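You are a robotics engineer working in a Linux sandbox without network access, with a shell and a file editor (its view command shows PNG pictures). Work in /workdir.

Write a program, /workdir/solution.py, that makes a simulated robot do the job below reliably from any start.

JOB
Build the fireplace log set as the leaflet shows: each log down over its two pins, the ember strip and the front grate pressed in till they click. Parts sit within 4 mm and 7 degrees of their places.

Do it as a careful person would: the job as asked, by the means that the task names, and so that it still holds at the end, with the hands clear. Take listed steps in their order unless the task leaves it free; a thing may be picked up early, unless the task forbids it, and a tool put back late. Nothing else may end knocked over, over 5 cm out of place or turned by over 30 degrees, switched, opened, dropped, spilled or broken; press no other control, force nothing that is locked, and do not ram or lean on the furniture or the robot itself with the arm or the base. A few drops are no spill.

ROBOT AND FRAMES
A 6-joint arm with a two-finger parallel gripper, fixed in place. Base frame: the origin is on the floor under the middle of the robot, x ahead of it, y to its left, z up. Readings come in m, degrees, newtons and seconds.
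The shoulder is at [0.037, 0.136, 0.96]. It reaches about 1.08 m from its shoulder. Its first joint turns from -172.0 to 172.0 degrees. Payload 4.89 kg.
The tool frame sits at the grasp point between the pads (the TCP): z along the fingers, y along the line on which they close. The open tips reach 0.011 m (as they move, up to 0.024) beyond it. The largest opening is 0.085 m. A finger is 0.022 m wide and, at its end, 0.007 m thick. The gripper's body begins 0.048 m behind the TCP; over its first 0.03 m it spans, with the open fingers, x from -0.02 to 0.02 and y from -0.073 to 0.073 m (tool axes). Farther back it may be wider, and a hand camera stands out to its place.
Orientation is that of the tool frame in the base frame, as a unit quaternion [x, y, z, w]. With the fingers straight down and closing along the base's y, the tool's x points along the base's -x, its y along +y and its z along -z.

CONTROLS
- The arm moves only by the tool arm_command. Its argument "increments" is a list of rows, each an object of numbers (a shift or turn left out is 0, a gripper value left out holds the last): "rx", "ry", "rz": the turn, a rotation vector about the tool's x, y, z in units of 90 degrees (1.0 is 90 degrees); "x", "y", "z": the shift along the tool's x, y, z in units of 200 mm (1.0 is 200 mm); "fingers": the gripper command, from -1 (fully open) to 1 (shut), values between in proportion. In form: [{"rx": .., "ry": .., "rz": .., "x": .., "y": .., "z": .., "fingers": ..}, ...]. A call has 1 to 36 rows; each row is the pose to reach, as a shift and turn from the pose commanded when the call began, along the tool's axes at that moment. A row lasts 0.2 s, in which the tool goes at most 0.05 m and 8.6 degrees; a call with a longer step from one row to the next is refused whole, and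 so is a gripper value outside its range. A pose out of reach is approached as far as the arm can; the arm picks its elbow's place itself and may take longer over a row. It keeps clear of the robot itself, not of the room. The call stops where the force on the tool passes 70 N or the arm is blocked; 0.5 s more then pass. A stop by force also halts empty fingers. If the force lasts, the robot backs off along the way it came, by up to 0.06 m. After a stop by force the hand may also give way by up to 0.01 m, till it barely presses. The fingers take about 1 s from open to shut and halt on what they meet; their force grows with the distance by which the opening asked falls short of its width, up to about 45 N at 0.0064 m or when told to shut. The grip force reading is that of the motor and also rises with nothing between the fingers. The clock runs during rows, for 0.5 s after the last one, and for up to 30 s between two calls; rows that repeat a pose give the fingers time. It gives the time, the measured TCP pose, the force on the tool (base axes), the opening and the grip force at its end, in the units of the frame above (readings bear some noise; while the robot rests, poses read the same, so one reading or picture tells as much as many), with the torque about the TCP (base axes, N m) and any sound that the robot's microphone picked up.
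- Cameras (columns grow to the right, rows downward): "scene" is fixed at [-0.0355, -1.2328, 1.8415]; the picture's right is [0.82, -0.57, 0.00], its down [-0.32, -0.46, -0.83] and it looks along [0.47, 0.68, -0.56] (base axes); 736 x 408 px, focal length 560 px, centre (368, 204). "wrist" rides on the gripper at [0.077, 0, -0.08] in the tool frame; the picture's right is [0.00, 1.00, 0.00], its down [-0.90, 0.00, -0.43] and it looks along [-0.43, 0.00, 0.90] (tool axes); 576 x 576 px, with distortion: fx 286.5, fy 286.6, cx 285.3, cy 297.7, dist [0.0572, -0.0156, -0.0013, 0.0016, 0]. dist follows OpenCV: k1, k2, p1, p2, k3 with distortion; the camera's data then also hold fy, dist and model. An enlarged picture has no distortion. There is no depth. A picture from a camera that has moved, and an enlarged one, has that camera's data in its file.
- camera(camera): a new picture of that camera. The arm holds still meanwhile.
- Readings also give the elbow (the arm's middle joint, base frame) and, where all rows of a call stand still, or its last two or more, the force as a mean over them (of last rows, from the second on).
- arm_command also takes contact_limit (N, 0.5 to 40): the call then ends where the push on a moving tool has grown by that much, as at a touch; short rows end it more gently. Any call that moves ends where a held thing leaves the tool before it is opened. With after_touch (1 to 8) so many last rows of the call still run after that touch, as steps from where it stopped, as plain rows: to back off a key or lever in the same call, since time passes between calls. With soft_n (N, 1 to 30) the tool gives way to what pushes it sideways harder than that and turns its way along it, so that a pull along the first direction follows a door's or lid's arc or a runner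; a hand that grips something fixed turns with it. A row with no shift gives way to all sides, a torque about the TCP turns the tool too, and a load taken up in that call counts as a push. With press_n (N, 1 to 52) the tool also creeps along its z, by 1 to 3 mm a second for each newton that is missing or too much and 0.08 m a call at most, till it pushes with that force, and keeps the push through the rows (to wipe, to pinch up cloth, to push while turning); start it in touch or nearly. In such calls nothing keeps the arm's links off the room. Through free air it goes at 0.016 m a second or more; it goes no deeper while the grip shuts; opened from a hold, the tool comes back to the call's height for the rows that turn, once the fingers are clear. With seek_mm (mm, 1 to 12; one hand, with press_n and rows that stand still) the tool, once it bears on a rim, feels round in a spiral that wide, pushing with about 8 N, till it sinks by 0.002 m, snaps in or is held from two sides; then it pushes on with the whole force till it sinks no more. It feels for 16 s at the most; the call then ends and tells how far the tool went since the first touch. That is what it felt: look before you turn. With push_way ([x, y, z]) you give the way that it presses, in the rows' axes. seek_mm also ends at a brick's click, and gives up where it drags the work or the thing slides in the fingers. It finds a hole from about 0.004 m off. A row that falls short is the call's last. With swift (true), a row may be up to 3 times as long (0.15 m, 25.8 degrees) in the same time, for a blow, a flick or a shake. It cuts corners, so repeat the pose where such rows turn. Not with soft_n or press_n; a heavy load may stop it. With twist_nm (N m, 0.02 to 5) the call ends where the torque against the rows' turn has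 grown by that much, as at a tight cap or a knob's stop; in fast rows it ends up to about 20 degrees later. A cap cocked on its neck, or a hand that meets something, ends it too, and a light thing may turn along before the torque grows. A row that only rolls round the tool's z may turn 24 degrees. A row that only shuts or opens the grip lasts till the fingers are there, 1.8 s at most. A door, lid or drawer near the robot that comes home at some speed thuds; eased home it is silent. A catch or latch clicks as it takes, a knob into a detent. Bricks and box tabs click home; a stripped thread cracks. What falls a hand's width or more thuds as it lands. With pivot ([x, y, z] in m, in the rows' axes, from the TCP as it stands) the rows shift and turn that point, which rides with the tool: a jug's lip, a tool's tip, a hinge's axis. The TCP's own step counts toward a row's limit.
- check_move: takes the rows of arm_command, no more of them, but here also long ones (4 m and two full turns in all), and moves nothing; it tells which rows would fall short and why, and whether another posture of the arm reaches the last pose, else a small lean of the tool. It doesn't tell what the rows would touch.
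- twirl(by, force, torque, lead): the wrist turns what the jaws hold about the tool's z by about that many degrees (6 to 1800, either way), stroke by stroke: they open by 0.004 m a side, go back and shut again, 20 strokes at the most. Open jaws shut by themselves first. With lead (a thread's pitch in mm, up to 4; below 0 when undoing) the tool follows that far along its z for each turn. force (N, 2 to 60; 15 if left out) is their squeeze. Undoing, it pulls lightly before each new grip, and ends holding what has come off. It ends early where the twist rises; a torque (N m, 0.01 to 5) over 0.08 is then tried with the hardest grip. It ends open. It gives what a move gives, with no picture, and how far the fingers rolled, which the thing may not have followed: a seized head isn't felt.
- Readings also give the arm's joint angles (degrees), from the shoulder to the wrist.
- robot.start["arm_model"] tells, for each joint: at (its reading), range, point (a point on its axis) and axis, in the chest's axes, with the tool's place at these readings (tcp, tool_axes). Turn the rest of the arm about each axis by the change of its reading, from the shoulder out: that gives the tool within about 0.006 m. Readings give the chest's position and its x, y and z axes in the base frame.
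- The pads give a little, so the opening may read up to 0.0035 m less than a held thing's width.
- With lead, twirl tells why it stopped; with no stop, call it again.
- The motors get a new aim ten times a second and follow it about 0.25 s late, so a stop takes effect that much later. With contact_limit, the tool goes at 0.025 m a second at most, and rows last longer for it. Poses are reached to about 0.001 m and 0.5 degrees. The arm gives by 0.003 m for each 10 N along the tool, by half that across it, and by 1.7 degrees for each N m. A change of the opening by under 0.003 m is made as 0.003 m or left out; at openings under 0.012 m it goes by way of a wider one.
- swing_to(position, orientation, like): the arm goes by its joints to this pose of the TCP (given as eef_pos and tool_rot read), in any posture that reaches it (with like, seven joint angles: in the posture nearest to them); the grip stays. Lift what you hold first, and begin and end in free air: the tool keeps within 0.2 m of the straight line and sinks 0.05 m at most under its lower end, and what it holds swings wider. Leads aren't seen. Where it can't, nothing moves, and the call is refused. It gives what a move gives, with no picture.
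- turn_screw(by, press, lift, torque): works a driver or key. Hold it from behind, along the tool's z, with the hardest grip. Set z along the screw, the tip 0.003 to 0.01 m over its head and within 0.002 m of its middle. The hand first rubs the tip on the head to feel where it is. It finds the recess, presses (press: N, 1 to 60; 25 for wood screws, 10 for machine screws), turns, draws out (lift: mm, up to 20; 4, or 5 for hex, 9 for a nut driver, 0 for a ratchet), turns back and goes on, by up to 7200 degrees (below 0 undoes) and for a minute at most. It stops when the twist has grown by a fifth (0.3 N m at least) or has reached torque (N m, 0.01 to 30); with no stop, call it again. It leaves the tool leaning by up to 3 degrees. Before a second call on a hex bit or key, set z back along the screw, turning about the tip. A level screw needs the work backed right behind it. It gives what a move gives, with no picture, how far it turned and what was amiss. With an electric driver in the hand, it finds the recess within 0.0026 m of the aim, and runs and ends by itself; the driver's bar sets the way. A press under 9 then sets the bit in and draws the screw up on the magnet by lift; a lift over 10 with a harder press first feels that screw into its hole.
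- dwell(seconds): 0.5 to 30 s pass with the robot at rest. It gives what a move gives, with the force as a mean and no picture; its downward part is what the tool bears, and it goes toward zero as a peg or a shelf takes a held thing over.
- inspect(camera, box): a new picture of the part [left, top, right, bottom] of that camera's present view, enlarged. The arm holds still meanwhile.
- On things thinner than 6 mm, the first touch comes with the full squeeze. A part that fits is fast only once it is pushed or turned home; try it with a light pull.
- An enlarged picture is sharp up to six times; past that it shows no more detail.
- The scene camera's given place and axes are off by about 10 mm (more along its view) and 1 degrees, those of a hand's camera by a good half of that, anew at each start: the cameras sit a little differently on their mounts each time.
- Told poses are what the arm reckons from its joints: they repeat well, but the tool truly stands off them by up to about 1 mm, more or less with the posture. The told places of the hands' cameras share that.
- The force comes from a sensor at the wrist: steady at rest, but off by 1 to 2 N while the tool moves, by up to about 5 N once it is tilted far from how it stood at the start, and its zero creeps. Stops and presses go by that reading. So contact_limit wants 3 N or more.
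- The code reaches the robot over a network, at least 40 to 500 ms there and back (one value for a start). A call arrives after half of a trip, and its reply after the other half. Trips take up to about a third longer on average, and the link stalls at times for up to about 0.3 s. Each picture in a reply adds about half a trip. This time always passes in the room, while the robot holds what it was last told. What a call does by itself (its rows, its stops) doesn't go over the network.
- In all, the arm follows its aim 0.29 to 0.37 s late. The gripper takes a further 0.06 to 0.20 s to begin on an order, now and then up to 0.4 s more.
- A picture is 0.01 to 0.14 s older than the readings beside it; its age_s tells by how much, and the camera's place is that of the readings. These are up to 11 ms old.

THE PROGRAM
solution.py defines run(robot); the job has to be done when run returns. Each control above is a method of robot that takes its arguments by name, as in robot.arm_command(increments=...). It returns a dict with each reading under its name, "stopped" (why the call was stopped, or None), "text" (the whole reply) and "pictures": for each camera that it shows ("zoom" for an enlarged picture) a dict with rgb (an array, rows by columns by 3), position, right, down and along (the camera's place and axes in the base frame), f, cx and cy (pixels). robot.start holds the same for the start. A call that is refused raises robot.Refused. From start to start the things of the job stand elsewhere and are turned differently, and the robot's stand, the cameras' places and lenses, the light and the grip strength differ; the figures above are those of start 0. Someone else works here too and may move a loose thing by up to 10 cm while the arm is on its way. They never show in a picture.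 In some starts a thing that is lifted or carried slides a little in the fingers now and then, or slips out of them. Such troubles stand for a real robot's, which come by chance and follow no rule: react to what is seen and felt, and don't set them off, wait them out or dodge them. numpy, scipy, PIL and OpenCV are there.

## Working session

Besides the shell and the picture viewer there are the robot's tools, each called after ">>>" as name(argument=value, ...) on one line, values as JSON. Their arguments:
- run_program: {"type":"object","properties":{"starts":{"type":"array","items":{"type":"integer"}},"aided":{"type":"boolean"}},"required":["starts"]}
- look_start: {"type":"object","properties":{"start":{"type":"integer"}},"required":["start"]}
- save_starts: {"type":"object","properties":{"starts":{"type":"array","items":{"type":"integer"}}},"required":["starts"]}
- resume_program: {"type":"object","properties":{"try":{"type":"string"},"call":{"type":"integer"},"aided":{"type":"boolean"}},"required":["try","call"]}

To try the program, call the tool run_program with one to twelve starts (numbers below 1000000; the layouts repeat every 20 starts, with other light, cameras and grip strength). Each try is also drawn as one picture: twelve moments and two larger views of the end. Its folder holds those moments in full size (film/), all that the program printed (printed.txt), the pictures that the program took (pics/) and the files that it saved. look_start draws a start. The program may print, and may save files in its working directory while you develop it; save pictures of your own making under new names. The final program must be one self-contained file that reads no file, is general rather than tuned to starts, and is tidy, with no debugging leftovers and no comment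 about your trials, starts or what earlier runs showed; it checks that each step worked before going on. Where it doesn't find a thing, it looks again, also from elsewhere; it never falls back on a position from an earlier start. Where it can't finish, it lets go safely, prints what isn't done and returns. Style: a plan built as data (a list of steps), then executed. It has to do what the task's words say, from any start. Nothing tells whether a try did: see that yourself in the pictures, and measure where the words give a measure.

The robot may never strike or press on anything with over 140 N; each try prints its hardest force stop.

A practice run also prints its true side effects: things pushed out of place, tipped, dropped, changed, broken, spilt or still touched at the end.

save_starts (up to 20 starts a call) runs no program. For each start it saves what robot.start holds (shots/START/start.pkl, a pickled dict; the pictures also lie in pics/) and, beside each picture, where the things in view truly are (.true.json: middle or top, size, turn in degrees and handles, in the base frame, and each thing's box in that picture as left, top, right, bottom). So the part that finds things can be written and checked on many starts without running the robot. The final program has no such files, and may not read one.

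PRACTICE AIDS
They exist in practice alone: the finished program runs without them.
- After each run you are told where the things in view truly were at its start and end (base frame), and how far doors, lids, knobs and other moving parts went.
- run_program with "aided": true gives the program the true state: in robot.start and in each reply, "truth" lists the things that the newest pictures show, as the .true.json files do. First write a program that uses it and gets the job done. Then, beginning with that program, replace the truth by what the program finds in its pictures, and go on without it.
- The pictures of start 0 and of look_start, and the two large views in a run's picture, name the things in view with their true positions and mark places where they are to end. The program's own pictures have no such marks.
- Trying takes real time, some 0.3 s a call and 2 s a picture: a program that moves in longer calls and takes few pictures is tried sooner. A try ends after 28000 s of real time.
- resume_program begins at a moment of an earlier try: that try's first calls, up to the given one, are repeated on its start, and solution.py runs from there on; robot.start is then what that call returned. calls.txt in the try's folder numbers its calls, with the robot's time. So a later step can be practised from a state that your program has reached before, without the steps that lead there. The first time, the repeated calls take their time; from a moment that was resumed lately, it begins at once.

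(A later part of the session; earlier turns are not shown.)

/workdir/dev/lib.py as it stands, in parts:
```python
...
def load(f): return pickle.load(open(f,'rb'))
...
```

```bash
cd /workdir && cat src/b_vision.py && cat dev/lib.py dev/t5.py dev/base.py
```

```text
# ---------------------------------------------------------------- pictures

def plateau(values, low, high, soft):
    return np.clip(0.5 + np.minimum(values - low, high - values) / (2 * soft), 0, 1)


def colour_terms(colour):
    """Log brightness, warmth and greenness."""
    red, green, blue = np.moveaxis(np.log(colour + 0.02), -1, 0)
    return (red + green + blue) / 3, red - blue, green - (red + blue) / 2


def likeness(shape, colour):
    """From 0 to 1, how well colours taken against the wood suit this kind of part."""
    tone, warmth, green = colour_terms(colour)
    return plateau(tone, *shape.tone, 0.12) * plateau(warmth, *shape.warmth, 0.07) * plateau(green, -1, 0.09, 0.04)


def sample(image, pixels):
    flat = pixels.reshape(-1, 2).astype(np.float32)
    padded = np.resize(flat, (len(flat) // 1024 + 1, 1024, 2))
    values = cv2.remap(image, padded[..., 0], padded[..., 1], cv2.INTER_LINEAR, borderMode=cv2.BORDER_REPLICATE)
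    return values.reshape(-1, *image.shape[2:])[:len(flat)].reshape(*pixels.shape[:-1], *image.shape[2:])


class Mount:
    """How the hand camera truly sits, against its told place; shared by all pictures."""

    def __init__(self):
        self.error = np.eye(4)
        self.wood = np.array([0.75, 0.62, 0.46], np.float32)


class Picture:
    """An undistorted picture of the hand camera."""

    def __init__(self, data, position, opening, mount):
        axes = np.eye(4)
        axes[:3, :3] = Rotation.from_matrix(np.array([data["right"], data["down"], data["along"]]).T).as_matrix()
        self.tool = shift(*position) @ axes @ inverse(CAMERA_AXES)
        self.told = self.tool @ CAMERA_PLACE @ CAMERA_AXES
        self.mount = mount
        self.focal = data["f"]
        self.centre = np.array([data["cx"], data["cy"]]) - 0.5
        self.hand = hand_solids(round(opening / MM))[0]
        self.rgb = cv2.GaussianBlur(np.asarray(data["rgb"], np.float32) / 255, (0, 0), 0.8)
        self.size = np.array(self.rgb.shape[1::-1])
        self.colour = self.rgb / mount.wood

    @property
    def pose(self):
        return self.told @ self.mount.error

    @property
    def eye(self):
        return self.pose[:3, 3]

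    def project(self, points):
        seen = apply(inverse(self.pose), points)
        return seen[..., :2] / np.maximum(seen[..., 2:], 1e-3) * self.focal + self.centre

    def within(self, pixels, border=1):
        return ((pixels > border) & (pixels < self.size - 1 - border)).all(axis=-1)

    def balance(self, points):
        """Takes the colours against the wood that shows at these points of the board."""
        pixels = self.project(points)
        colours = sample(self.rgb, pixels[self.within(pixels)])
        tone, warmth, green = colour_terms(colours)
        woody = (warmth > 0.2) & (warmth < 0.75) & (green > -0.005) & (green < 0.13) & (tone > -1.0)
        if woody.sum() > 40:
            bright = woody & (tone >= np.percentile(tone[woody], 30))
            self.mount.wood = np.median(colours[bright], axis=0)
            self.colour = self.rgb / self.mount.wood

    def mask(self, solids, pose, grow=0):
        """The pixels that these solids cover."""
        image = np.zeros(self.rgb.shape[:2], np.uint8)
        for solid in solids:
            pixels = np.clip(self.project(apply(pose, solid.corners)), -2e4, 2e4)
            cv2.fillConvexPoly(image, cv2.convexHull(np.round(pixels * 8).astype(np.int32)), 1, shift=3)
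        if grow:
            image = cv2.dilate(image, np.ones((2 * grow + 1, 2 * grow + 1), np.uint8))
        return image.astype(bool)

    def hidden(self, points, others):
        """Which points lie outside the picture, or behind the hand or one of the other bodies."""
        hidden = ~self.within(self.project(points))
        for solids, pose in [(self.hand, self.tool), *((shape.solids, at) for shape, at in others)]:
            back = inverse(pose)
            eye = apply(back, self.eye)
            rays = apply(back, points) - eye
            for solid in solids:
                hidden |= solid.entry(eye, rays) < 0.995
        return hidden


# ---------------------------------------------------------------- fitting shapes to pictures

def spread(segments, spacing):
    """Evenly spaced points on line segments, with the stretch that each stands for."""
    points, stretches = [], []
    for a, b in segments:
        count = max(1, round(np.linalg.norm(b - a) / spacing))
        points.append(a + (np.arange(count)[:, None] + 0.5) / count * (b - a))
        stretches.append(np.tile((b - a) / count, (count, 1)))
    return np.concatenate(points), np.concatenate(stretches)


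def outline(shape, eye):
    """Points on the shape's silhouette and marks: place, stretch, outward way, and which are marks."""
    def samples(segments, middle):
        points, stretches = spread(segments, 6 * MM)
        outward = unit(np.cross(stretches, points - eye))
        outward *= np.sign(((points - middle) * outward).sum(axis=1, keepdims=True))
        return np.stack([points, stretches, outward])

    rims = np.concatenate([samples(solid.rim(eye), solid.corners.mean(axis=0)) for solid in shape.solids], axis=1)
    beside = rims[0] + 0.6 * MM * rims[2] - eye
    rims = rims[:, np.all([np.isinf(solid.entry(eye, beside)) for solid in shape.solids], axis=0)]
    marks = [samples(zip(mark, np.roll(mark, 1, axis=0)), mark.mean(axis=0))
             for mark in shape.marks if unit(eye - mark.mean(axis=0))[2] > 0.25]
    points, stretches, outward = np.concatenate([rims, *marks], axis=1)
    return points, stretches, outward, np.arange(len(points)) >= rims.shape[1]


def find_edges(shape, pose, picture, others, span):
    """Looks across the outline, up to span either way, for the part's edges in the picture.

    Gives the outline's points, the planes through the camera in which their edges lie, and weights.
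    """
    points, stretches, outward, marked = outline(shape, apply(inverse(pose), picture.eye))
    places, stretches, outward = apply(pose, points), stretches @ pose[:3, :3].T, outward @ pose[:3, :3].T
    seen = ~picture.hidden(places, [*others, (shape, pose)] if shape is BED else others)
    for way in (-1, 1):
        seen &= ~picture.hidden(places + way * (span / 2 + MM) * outward, [])
    points, places, stretches, outward, marked = (a[seen] for a in (points, places, stretches, outward, marked))
    step = span / 8
    across = np.arange(-12, 13) * step
    probes = (places[:, None, None] + across[:, None, None] * outward[:, None, None]
              + np.linspace(-0.4, 0.4, 5)[:, None] * stretches[:, None, None])
    profile = sample(picture.colour, picture.project(probes)).mean(axis=2)
    change = profile[:, 4:-2] - profile[:, 2:-4]
    contrast = np.sqrt(change.mean(axis=2) ** 2 + 4 * (change[..., 0] - change[..., 2]) ** 2)
    contrast /= profile.mean(axis=(1, 2))[:, None] + 0.15
    like = likeness(shape, profile)
    inner, outer = (like[:, :-6] + like[:, 1:-5]) / 2, (like[:, 6:] + like[:, 5:-1]) / 2
    trust = np.where(marked[:, None], np.where(change.mean(axis=2) > 0, 1.0, 0.3), 0.25 + 0.75 * inner * (1 - 0.7 * outer))
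    merit = trust * contrast / (contrast + 0.15) * np.exp(-0.5 * (across[3:-3] / span) ** 2)
    peaks = (contrast[:, 1:-1] >= contrast[:, :-2]) & (contrast[:, 1:-1] >= contrast[:, 2:])
    best = np.argmax(merit[:, 1:-1] * peaks, axis=1) + 1
    rows = np.arange(len(points))
    before, peak, after = (contrast[rows, best + k] for k in (-1, 0, 1))
    offset = across[best + 3] + step * np.clip(0.5 * (after - before) / np.maximum(2 * peak - before - after, 1e-6), -1, 1)
    planes = unit(np.cross(stretches, places + offset[:, None] * outward - picture.eye)) @ picture.pose[:3, :3]
    weights = merit[rows, best] * peaks[rows, best - 1] * np.sqrt(np.linalg.norm(stretches, axis=1) / (6 * MM))
    return points, planes, weights * np.where(marked & bool(len(shape.holes)), 3.0, 1.0)


def nudged(pose, change):
    """The pose after a shift (mm) and a turn (degrees) along its own level axes."""
    frame = level(pose)
    return frame @ shift(*change[:3] * MM) @ turn(*change[3:6]) @ inverse(frame) @ pose


def fit(shape, start, pictures, others, slack, spans=(6, 4, 2.5, 1.5), calibrate=False):
    """Fits the pose to the edges in the pictures; slack says how freely each of its terms may go.

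    Gives the pose and the share of the outline that lies on an edge. With calibrate, the camera's
    mount is fitted as well.
    """
    mount, first_error = pictures[0].mount, pictures[0].mount.error
    slack = np.array([*slack, *((10, 10, 10, 1, 1, 1) if calibrate else ())], float)
    change, support = np.zeros(len(slack)), 0.0

    def error_for(terms):
        return first_error @ shift(*terms[6:9] * MM) @ turn(*terms[9:]) if calibrate else first_error

    for span in spans:
        found = [find_edges(shape, nudged(start, change), picture, others, span * MM) for picture in pictures]
        weights = np.concatenate([edges[2] for edges in found])
        if len(weights) < 10:
            return start, 0.0

        def misses(terms):
            pose, error = nudged(start, terms), error_for(terms)
            return np.concatenate([(apply(inverse(picture.told @ error) @ pose, points) * planes).sum(axis=1)
                                   for picture, (points, planes, _) in zip(pictures, found)]) / MM

        for width in (span, span / 2, span / 3):
            pull = weights / np.sqrt(1 + (misses(change) / width) ** 2) ** 2
            change = least_squares(lambda terms: np.r_[misses(terms) * pull, terms / slack], change, method="lm").x
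        mount.error = error_for(change)
        support = np.mean((np.abs(misses(change)) < 1.0) * np.minimum(weights / 0.3, 1))
    return nudged(start, change), support


import glob,pickle,sys,time
for f in sorted(glob.glob('/workdir/src/[a-b]_*.py')): exec(compile(open(f).read(),f,'exec'))
np.set_printoptions(precision=2, suppress=True, linewidth=170)
def load(f): return pickle.load(open(f,'rb'))
def board_points(bed): return apply(bed,np.c_[np.mgrid[-.39:.39:.006,-.15:.15:.006].reshape(2,-1).T,np.full(130*50,-.02)])
def pic(f,mount,bed=None):
    d=load(f); p=Picture(d,d['eef'],d['grip'],mount); p.raw=d
    if bed is not None: p.balance(board_points(bed))
    return p
SH={'log bed':BED,'back log':BACK_LOG,'front log':FRONT_LOG,'birch log':BIRCH_LOG,'charred log':CHARRED_LOG,'ember strip':STRIP,'front grate':GRATE}
def draw(p,items,size=None):
    im=(255*np.clip(p.rgb[...,::-1],0,1)**.7).astype(np.uint8).copy()
    for shape,pose in items:
        pts=apply(pose,outline(shape,apply(inverse(pose),p.eye))[0]); h=p.hidden(pts,[])
        for uv,hh in zip(p.project(pts),h):
            if np.abs(uv).max()<3000: cv2.circle(im,tuple(np.round(uv*8).astype(int)),10,(255,0,0) if hh else (0,255,0),-1,cv2.LINE_AA,3)
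    return im if size is None else cv2.resize(im,(size,size),interpolation=cv2.INTER_AREA)
def grid(ims,cols,f='/workdir/pics/m.png'):
    ims=list(ims)
    while len(ims)%cols: ims.append(ims[0]*0)
    cv2.imwrite(f,np.vstack([np.hstack(ims[i:i+cols]) for i in range(0,len(ims),cols)]))
STARTS=[40,41,44,45,46,47,52,53,55,56]
from lib import *
for s in STARTS:
    D=f'../runs/010_start{s}/'; T=load(D+'truth.pkl'); t=T[0]
    b0=shift(*t['centre'][:2],.77)@turn(z=t['yaw'])
    out=[]
    for mode in (0,1):
        m=Mount(); P=[pic(D+f'bed{k}.pkl',m,b0) for k in range(6)]
        if mode:
            for p in P: p.told[:3,3]=p.raw['position']
        t0=time.time()
        b,sup=fit(BED,b0,P,[],(20,20,20,.2,.2,5),spans=(14,10,7,4,2.5,1.5,1.2),calibrate=True)
        per=np.array([(inverse(b)@fit(BED,b,[p],[],(20,20,.01,.001,.001,5),spans=(1.5,1.2))[0])[:2,3]/MM for p in P])
        if not mode:
            print(s,round(sup,2),'bed',(b[:3,3]-b0[:3,3])/MM,round(heading(b)-t['yaw'],2),round(roll(b),2),round(pitch(b),2),'mount',m.error[:3,3]/MM,rotation_vector(m.error),'rms',per.std().round(2),round(time.time()-t0,1),end=' ')
            pickle.dump((b,m.error),open(D+'cal.pkl','wb'))
            if s==52: grid([draw(p,[(BED,b)]) for p in P[:3]],3)
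        else: print('| told: rms',per.std().round(2),(b[:3,3]-b0[:3,3])/MM)
import numpy as np, cv2, pickle, json
from scipy.spatial.transform import Rotation as Rot

DOWN = np.diag([-1.0, 1.0, -1.0])
def rz(a): return Rot.from_euler('z', a, degrees=True).as_matrix()
def ry(a): return Rot.from_euler('y', a, degrees=True).as_matrix()
def rx(a): return Rot.from_euler('x', a, degrees=True).as_matrix()
def split(R):
    q = Rot.from_matrix(R @ DOWN).as_quat()
    if q[3] < 0: q = -q
    yaw = np.degrees(2*np.arctan2(q[2], q[3]))
    return yaw, Rot.from_matrix(rz(-yaw) @ R @ DOWN).as_rotvec(degrees=True)
def join(yaw, tilt): return rz(yaw) @ Rot.from_rotvec(tilt, degrees=True).as_matrix() @ DOWN
def proj(pic, P):
    d = np.asarray(P) - pic['position']
    x, y, z = d @ pic['right'], d @ pic['down'], d @ pic['along']
    return np.array([pic['cx'] + pic['f'] * x / z, pic['cy'] + pic['f'] * y / z])
def fing(w): return float(np.clip(1 - 2*w/0.085, -1, 1))

class Arm:
    def __init__(s, robot):
        s.r = robot; s.last = robot.start; s.n = 0; s.log=[]
    @property
    def p(s): return np.array(s.last['eef_pos'], float)
    @property
    def R(s): return Rot.from_quat(s.last['tool_rot']).as_matrix()
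    def go(s, p, R=None, grip=None, step=0.04, hold=1, **kw):
        if R is None: R = s.R
        for _ in range(4):
            p0, R0 = s.p, s.R
            y0, t0 = split(R0); y1, t1 = split(R)
            d = R0.T @ (np.array(p) - p0)
            n = int(max(np.linalg.norm(d)/step, np.hypot(y1-y0, np.linalg.norm(t1-t0))/7.5))+1
            rows = []
            for i in range(1, min(n,36-hold)+1):
                a = d*i/n/0.2; b = Rot.from_matrix(R0.T @ join(y0+(y1-y0)*i/n, t0+(t1-t0)*i/n)).as_rotvec(degrees=True)/90
                row = dict(x=a[0], y=a[1], z=a[2], rx=b[0], ry=b[1], rz=b[2])
                if grip is not None: row['fingers'] = grip
                rows.append({k: float(v) for k, v in row.items()})
            rows += [rows[-1]]*hold
            s.last = s.r.arm_command(increments=rows, **kw)
            if n <= 36-hold: break
        return s.last
    def grip(s, g):
        s.last = s.r.arm_command(increments=[dict(fingers=float(g))]*2)
        return s.last
    def say(s, tag):
        l = s.last
        extra = [x for x in l['text'].split('\n') if not x.startswith(('clock','eef_pos','tool_rot','contact_force','torque','grip_','joint','elbow','chest'))]
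        print(tag, l['clock'], l['eef_pos'], np.round(split(s.R)[0],1), np.round(split(s.R)[1][:2],1), 'F', l['contact_force'], 'T', l['torque'], 'w', l['grip_width'], l['grip_force'], extra)
    def keep(s, pic, tag, rep=None):
        d = dict(pic); d['eef'] = s.p; d['R'] = s.R; d['truth'] = (rep or {}).get('truth'); d['grip']=s.last['grip_width']; d['joints']=s.last['joint angles']
        pickle.dump(d, open(f'{tag}.pkl', 'wb'))
        cv2.imwrite(f'{tag}.png', pic['rgb'][..., ::-1])
        s.truth = d['truth']
        return pic
    def shot(s, tag, cam='wrist'):
        rep = s.r.camera(camera=cam)
        return s.keep(rep['pictures'][cam], tag, rep)
    def zoom(s, tag, box, cam='wrist'):
        rep = s.r.inspect(camera=cam, box=[int(np.clip(v,0,576 if cam=='wrist' else (736,408)[i%2])) for i,v in enumerate(box)])
        return s.keep(rep['pictures']['zoom'], tag, rep)
    def view(a, tag, P, R, dist, half, full=True):
        along = R @ np.array([-0.43, 0, 0.903])
        cam = np.array(P) - along*dist
        tcp = cam - R @ np.array([0.077, 0, -0.08])
        r = a.go(tcp, R, hold=2); a.say(tag)
        if full: a.shot(tag)
        if half: a.zoom(tag+'z', [288-half, 288-half, 288+half, 288+half])
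    def fine(s, p, R, tag=None, n=3):
        for i in range(n):
            e = np.array(p)-s.p; w = Rot.from_matrix(R @ s.R.T).as_rotvec(degrees=True)
            if tag: print(tag, np.round(e*1000,1), np.round(w,2))
            if np.abs(e).max()<.00025 and np.abs(w).max()<.12: break
            s.go(p, R, hold=2)
def reach(w): return 0.024 - 0.0571*(1-np.sqrt(1-((w/2-0.005)/0.0571)**2))
def tr(a, name):
    return [(t['centre'], t['yaw'], t['tilt'], t['foot_top_z']) for t in a.truth if t['name']==name]
```

```bash
cd /workdir && cat solution.py | tail -50; ls runs/010_start40; cat dev/mont.py; python3 dev/mont.py pics/m.png 4 480 runs/010_start{40,41,44,45,46,47,52,53,55,56}/over.png; nproc; free -g
```

```text
        rep = s.r.camera(camera=cam)
        return s.keep(rep['pictures'][cam], tag, rep)
    def zoom(s, tag, box, cam='wrist'):
        rep = s.r.inspect(camera=cam, box=[int(np.clip(v,0,576 if cam=='wrist' else (736,408)[i%2])) for i,v in enumerate(box)])
        return s.keep(rep['pictures']['zoom'], tag, rep)
    def view(a, tag, P, R, dist, half, full=True):
        along = R @ np.array([-0.43, 0, 0.903])
        cam = np.array(P) - along*dist
        tcp = cam - R @ np.array([0.077, 0, -0.08])
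        r = a.go(tcp, R, hold=2); a.say(tag)
        if full: a.shot(tag)
        if half: a.zoom(tag+'z', [288-half, 288-half, 288+half, 288+half])
    def fine(s, p, R, tag=None, n=3):
        for i in range(n):
            e = np.array(p)-s.p; w = Rot.from_matrix(R @ s.R.T).as_rotvec(degrees=True)
            if tag: print(tag, np.round(e*1000,1), np.round(w,2))
            if np.abs(e).max()<.00025 and np.abs(w).max()<.12: break
            s.go(p, R, hold=2)
def reach(w): return 0.024 - 0.0571*(1-np.sqrt(1-((w/2-0.005)/0.0571)**2))
def tr(a, name):
    return [(t['centre'], t['yaw'], t['tilt'], t['foot_top_z']) for t in a.truth if t['name']==name]

def run(robot):
    a = Arm(robot)
    T = robot.start['truth']
    pickle.dump(T, open('truth.pkl','wb'))
    b = np.array(T[0]['centre'])-[0,0,.02]
    a.go([a.p[0], a.p[1], 1.1])
    a.go([.72,-.1,1.15], DOWN, hold=2)
    a.zoom('over', [0,0,576,576])
    c=proj(robot.start['pictures']['scene'], a.p+[0,0,.06]); 
    if 0<c[1]<408: a.zoom('grip0',[c[0]-110,c[1]-60,c[0]+110,c[1]+60],'scene')
    def view(tag,P,dist,yaw,out,side,rad):
        R=rz(yaw)@ry(13.5-out)@DOWN
        sight=rz(yaw)@ry(-out)@rx(side)@np.array([0,0,-1.])
        cam=np.array(P)-dist*sight
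        a.go(cam-R@np.array([.077,0,-.08]),R,hold=2)
        if 'out of reach' in a.last['text']: print(tag,'reach')
        pic=dict(position=cam,right=R@[0,1,0],down=R@[-.903,0,-.43],along=R@[-.43,0,.903],f=286.5,cx=285.3,cy=297.7)
        c=proj(pic,P); h=min(286,286.5*rad/dist*(1.1+abs(side)/120)); c=np.clip(c,h,576-h)
        a.zoom(tag,[c[0]-h,c[1]-h,c[0]+h,c[1]+h])
    for k,(yaw,out,side,d) in enumerate([(0,8,0,.3),(0,38,0,.3),(85,8,-15,.34),(135,8,-10,.3),(-85,8,15,.34),(-85,35,10,.32)]):
        view(f'bed{k}',b,d,yaw,out,side,.17)
    for k,t in enumerate(T):
        if t['name'] in ('log bed','plywood board'): continue
        c=np.array(t['centre']); az=np.degrees(np.arctan2(c[1],c[0]))
        L=t['size'][0]; d=.24 if L<.2 else .29
        if t['name']=='ember strip': V=[(0,0,0),(0,35,0)]
        else: V=[(az/2,18,-22),(az/2,18,22)]
        for j,(yaw,out,side) in enumerate(V): view(f'p{k}_{j}',c,d,yaw,out,side,L/2+.03)
bed0.pkl
bed0.png
bed1.pkl
bed1.png
bed2.pkl
bed2.png
bed3.pkl
bed3.png
bed4.pkl
bed4.png
bed5.pkl
bed5.png
cal.pkl
calls.txt
film
film.png
over.pkl
over.png
p1_0.pkl
p1_0.png
p1_1.pkl
p1_1.png
p2_0.pkl
p2_0.png
p2_1.pkl
p2_1.png
p3_0.pkl
p3_0.png
p3_1.pkl
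p3_1.png
p4_0.pkl
p4_0.png
p4_1.pkl
p4_1.png
p5_0.pkl
p5_0.png
p5_1.pkl
p5_1.png
p6_0.pkl
p6_0.png
p6_1.pkl
p6_1.png
p7_0.pkl
p7_0.png
p7_1.pkl
p7_1.png
pics
printed.txt
solution.py
truth.pkl
import sys,cv2,numpy as np
out,cols,size=sys.argv[1],int(sys.argv[2]),int(sys.argv[3])
ims=[]
for f in sys.argv[4:]:
    im=cv2.imread(f)
    s=size/im.shape[1]; im=cv2.resize(im,None,fx=s,fy=s,interpolation=cv2.INTER_AREA)
    im=(255*(im/255.)**0.75).astype(np.uint8)
    cv2.putText(im,f.split('/')[-1][:-4],(3,13),0,0.45,(0,255,255),1)
    ims.append(im)
h=max(i.shape[0] for i in ims)
ims=[cv2.copyMakeBorder(i,0,h-i.shape[0],0,size-i.shape[1],0) for i in ims]
while len(ims)%cols: ims.append(ims[0]*0)
cv2.imwrite(out,np.vstack([np.hstack(ims[i:i+cols]) for i in range(0,len(ims),cols)]))
2
               total        used        free      shared  buff/cache   available
Mem:               3           0           3           0           0           3
Swap:              0           0           0
```

View /workdir/start0/pics/000_scene.png

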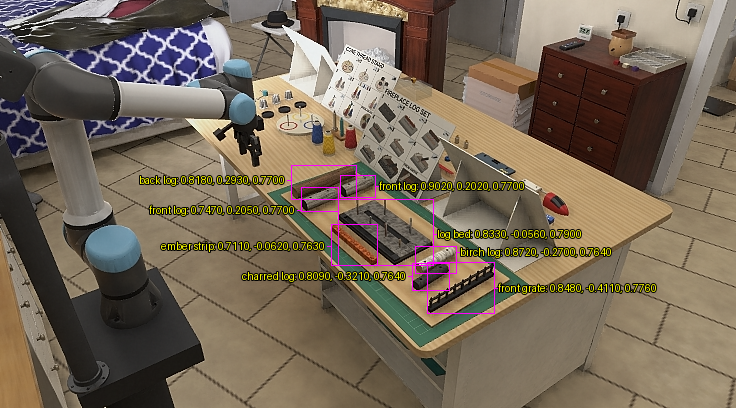

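View /workdir/pics/m.png

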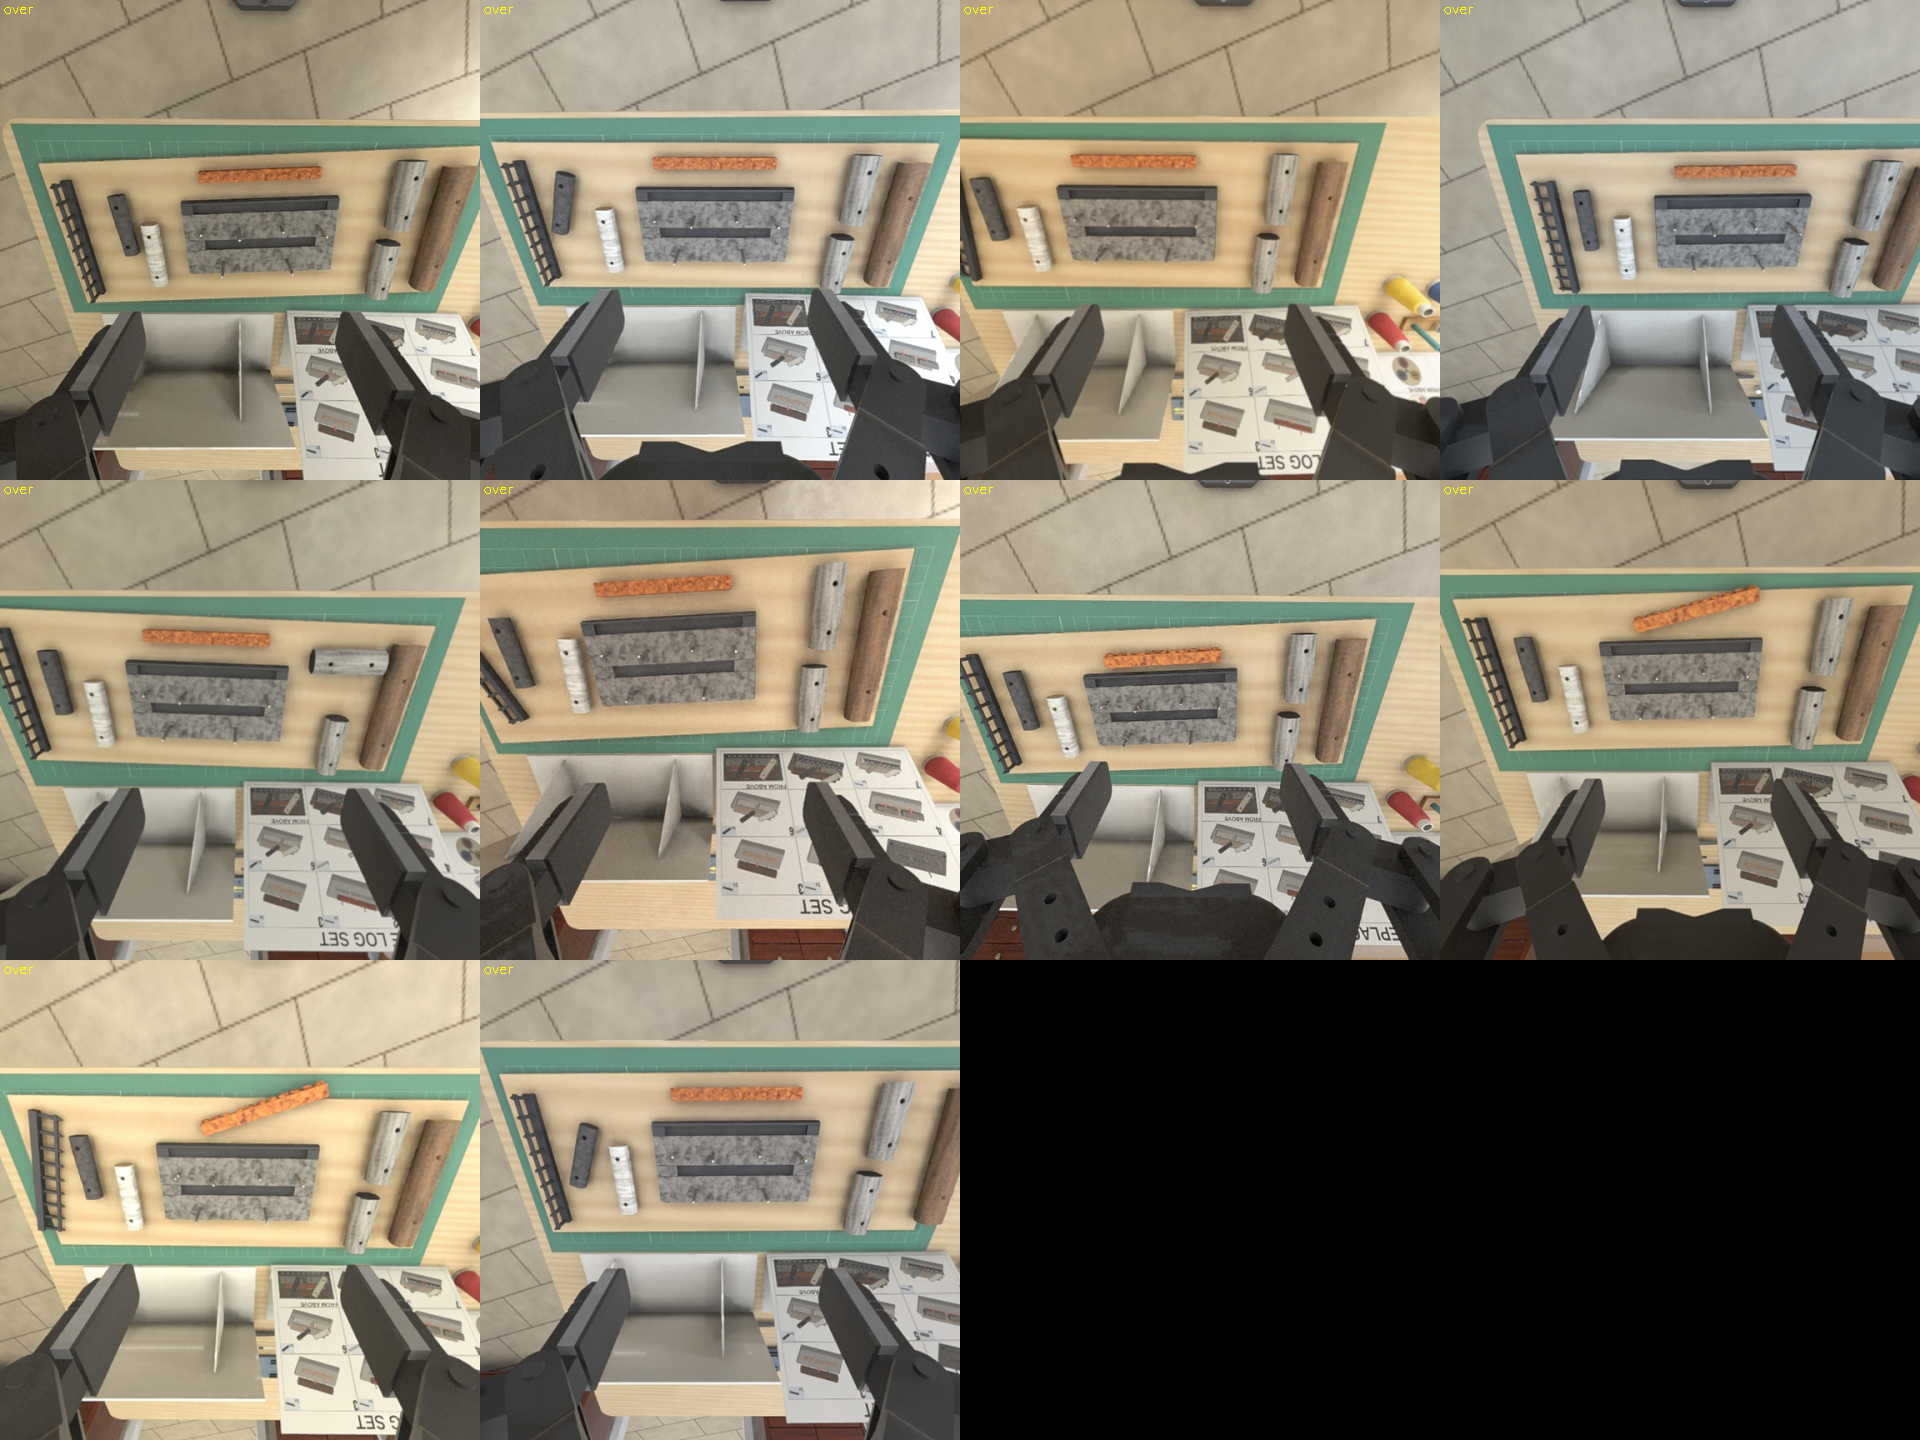

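```bash
cd /workdir/dev && python3 - <<'E'
from lib import *
d=load('../runs/010_start40/over.pkl'); print(d['rgb'].shape,d['f'],d['cx'],d['cy'],d.keys())
d=load('../runs/010_start40/p1_0.pkl'); print(d['rgb'].shape,d['f'],d['cx'],d['cy'])
for t in load('../runs/010_start55/truth.pkl'): print(t)
for s in range(20):
    st=load(f'../shots/{s}/start.pkl'); print(s,st['chest position'],st['eef_pos'],st['joint angles'])
print(st['arm_model'])
E
cat ../runs/010_start40/calls.txt | head -5
```

```text
(576, 576, 3) 297.9 286.5 296.1 dict_keys(['position', 'right', 'down', 'along', 'f', 'cx', 'cy', 'age_s', 'rgb', 'eef', 'R', 'truth', 'grip', 'joints'])
(576, 576, 3) 432.4 415.3 374.2
{'name': 'log bed', 'centre': [0.822, -0.104, 0.79], 'size': [0.3, 0.156, 0.08], 'yaw': -91.0, 'tilt': 0, 'foot_top_z': [0.75, 0.83]}
{'name': 'back log', 'centre': [0.826, 0.246, 0.77], 'size': [0.25, 0.048, 0.04], 'yaw': -1.0, 'tilt': 0, 'foot_top_z': [0.75, 0.79]}
{'name': 'front log', 'centre': [0.75, 0.162, 0.77], 'size': [0.124, 0.045, 0.04], 'yaw': -1.0, 'tilt': 0, 'foot_top_z': [0.75, 0.79]}
{'name': 'front log', 'centre': [0.905, 0.151, 0.77], 'size': [0.124, 0.045, 0.04], 'yaw': -1.0, 'tilt': 0, 'foot_top_z': [0.75, 0.79]}
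{'name': 'birch log', 'centre': [0.85, -0.319, 0.764], 'size': [0.135, 0.033, 0.028], 'yaw': -1.0, 'tilt': 0, 'foot_top_z': [0.75, 0.778]}
{'name': 'charred log', 'centre': [0.789, -0.388, 0.764], 'size': [0.12, 0.031, 0.027], 'yaw': -1.0, 'tilt': 0, 'foot_top_z': [0.75, 0.777]}
{'name': 'ember strip', 'centre': [0.684, -0.062, 0.76], 'size': [0.22, 0.02, 0.026], 'yaw': -73.0, 'tilt': 90, 'foot_top_z': [0.75, 0.77]}
{'name': 'front grate', 'centre': [0.811, -0.471, 0.756], 'size': [0.25, 0.016, 0.051], 'yaw': 164.0, 'tilt': 98, 'foot_top_z': [0.745, 0.768]}
0 [0.0002, 0.0, 0.9599] [0.5173, 0.2148, 1.0064] [9.8, 2.7, 0.0, 107.6, 110.3, 90.0, 9.8]
1 [0.0001, 0.0001, 0.9601] [0.548, 0.1177, 1.008] [-1.9, 2.1, 0.0, 108.0, 110.2, 90.0, -1.9]
2 [-0.0001, 0.0001, 0.9599] [0.5131, 0.0587, 1.0981] [-9.7, -7.2, 0.0, 103.3, 96.1, 90.0, -9.6]
3 [0.0001, -0.0, 0.96] [0.5494, 0.1101, 1.062] [-2.8, 0.0, 0.0, 101.9, 101.9, 90.0, -2.8]
4 [0.0001, 0.0, 0.96] [0.301, -0.3563, 1.0066] [-74.1, -8.2, 0.0, 117.8, 109.6, 90.0, -74.1]
5 [0.0001, -0.0, 0.96] [0.5138, -0.118, 1.0865] [-31.2, -5.2, 0.0, 103.2, 98.0, 90.0, -31.1]
6 [-0.0001, -0.0, 0.9598] [0.3097, -0.3393, 1.0903] [-72.2, -12.3, 0.0, 108.6, 96.4, 90.0, -72.2]
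7 [-0.0001, 0.0001, 0.9599] [0.5882, -0.2625, 1.0101] [-39.5, 13.8, 0.0, 94.1, 108.0, 90.1, -39.6]
8 [-0.0, 0.0, 0.96] [0.5909, -0.0459, 1.0042] [-19.5, 6.5, 0.0, 103.8, 110.3, 90.0, -19.5]
9 [0.0001, 0.0, 0.9599] [0.6077, -0.09, 1.0051] [-23.3, 9.4, 0.0, 100.4, 109.8, 89.9, -23.3]
10 [-0.0, -0.0001, 0.9598] [0.5834, 0.0793, 1.0993] [-6.1, 3.0, 0.0, 93.3, 96.3, 90.0, -6.0]
11 [0.0001, 0.0001, 0.9599] [0.4675, -0.2265, 0.9987] [-45.8, -2.4, 0.0, 114.0, 111.6, 90.0, -45.7]
12 [-0.0, -0.0001, 0.96] [0.3924, -0.2047, 1.1001] [-51.7, -17.1, 0.0, 110.6, 93.6, 90.0, -51.8]
13 [-0.0001, 0.0, 0.96] [0.5437, 0.1349, 1.0647] [0.1, 0.0, 0.0, 101.5, 101.5, 90.0, 0.1]
14 [-0.0, -0.0002, 0.9598] [0.4866, -0.1928, 1.086] [-40.9, -5.3, 0.0, 103.4, 98.1, 90.0, -40.9]
15 [-0.0001, -0.0, 0.9599] [0.5509, -0.2299, 1.0441] [-39.3, 6.2, 0.0, 98.1, 104.2, 90.1, -39.3]
16 [0.0001, -0.0, 0.9601] [0.3897, 0.2001, 1.0385] [10.9, -16.6, 0.0, 119.4, 103.0, 90.0, 11.0]
17 [0.0, 0.0, 0.9601] [0.4606, -0.2978, 1.0033] [-52.2, 2.0, 0.0, 108.8, 110.8, 90.0, -52.2]
18 [-0.0001, -0.0002, 0.96] [0.4935, -0.2048, 1.0785] [-41.5, -3.6, 0.0, 102.9, 99.4, 90.1, -41.5]
19 [0.0001, -0.0001, 0.9601] [0.434, -0.3603, 1.0061] [-58.9, 4.6, 0.0, 105.6, 110.2, 90.0, -58.9]
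{'at': [-58.89, 4.58, 0.0, 105.64, 110.24, 89.97, -58.86], 'range': [[-170.0, 170.0], [-95.0, 112.0], [0.0, 0.0], [2.0, 164.0], [-66.0, 273.0], [-170.0, 170.0], [-175.0, 175.0]], 'point': [[0.06, 0.0, 0.0], [0.1781, 0.0713, 0.0], [0.1781, 0.0713, 0.0], [0.0835, -0.0254, 0.4236], [0.2736, -0.3403, 0.2882], [0.3823, -0.2747, 0.2882], [0.4341, -0.3603, 0.1882]], 'axis': [[0.0, 0.0, 1.0], [0.8561, 0.5167, 0.0], [0.0, 0.0, 0.0], [0.8561, 0.5167, 0.0], [-0.8561, -0.5167, 0.0], [-0.5167, 0.8561, -0.0003], [0.0006, -0.0001, -1.0]], 'slides': [False, False, False, False, False, False, False], 'tcp': [0.4341, -0.3603, 0.0461], 'tool_axes': [[-1.0, 0.0005, -0.0006], [0.0005, 1.0, -0.0001], [0.0006, -0.0001, -1.0]]}
1 1.1 s arm_command
2 3.8 s arm_command
3 3.9 s inspect
4 6.2 s arm_command
5 6.3 s inspect
```

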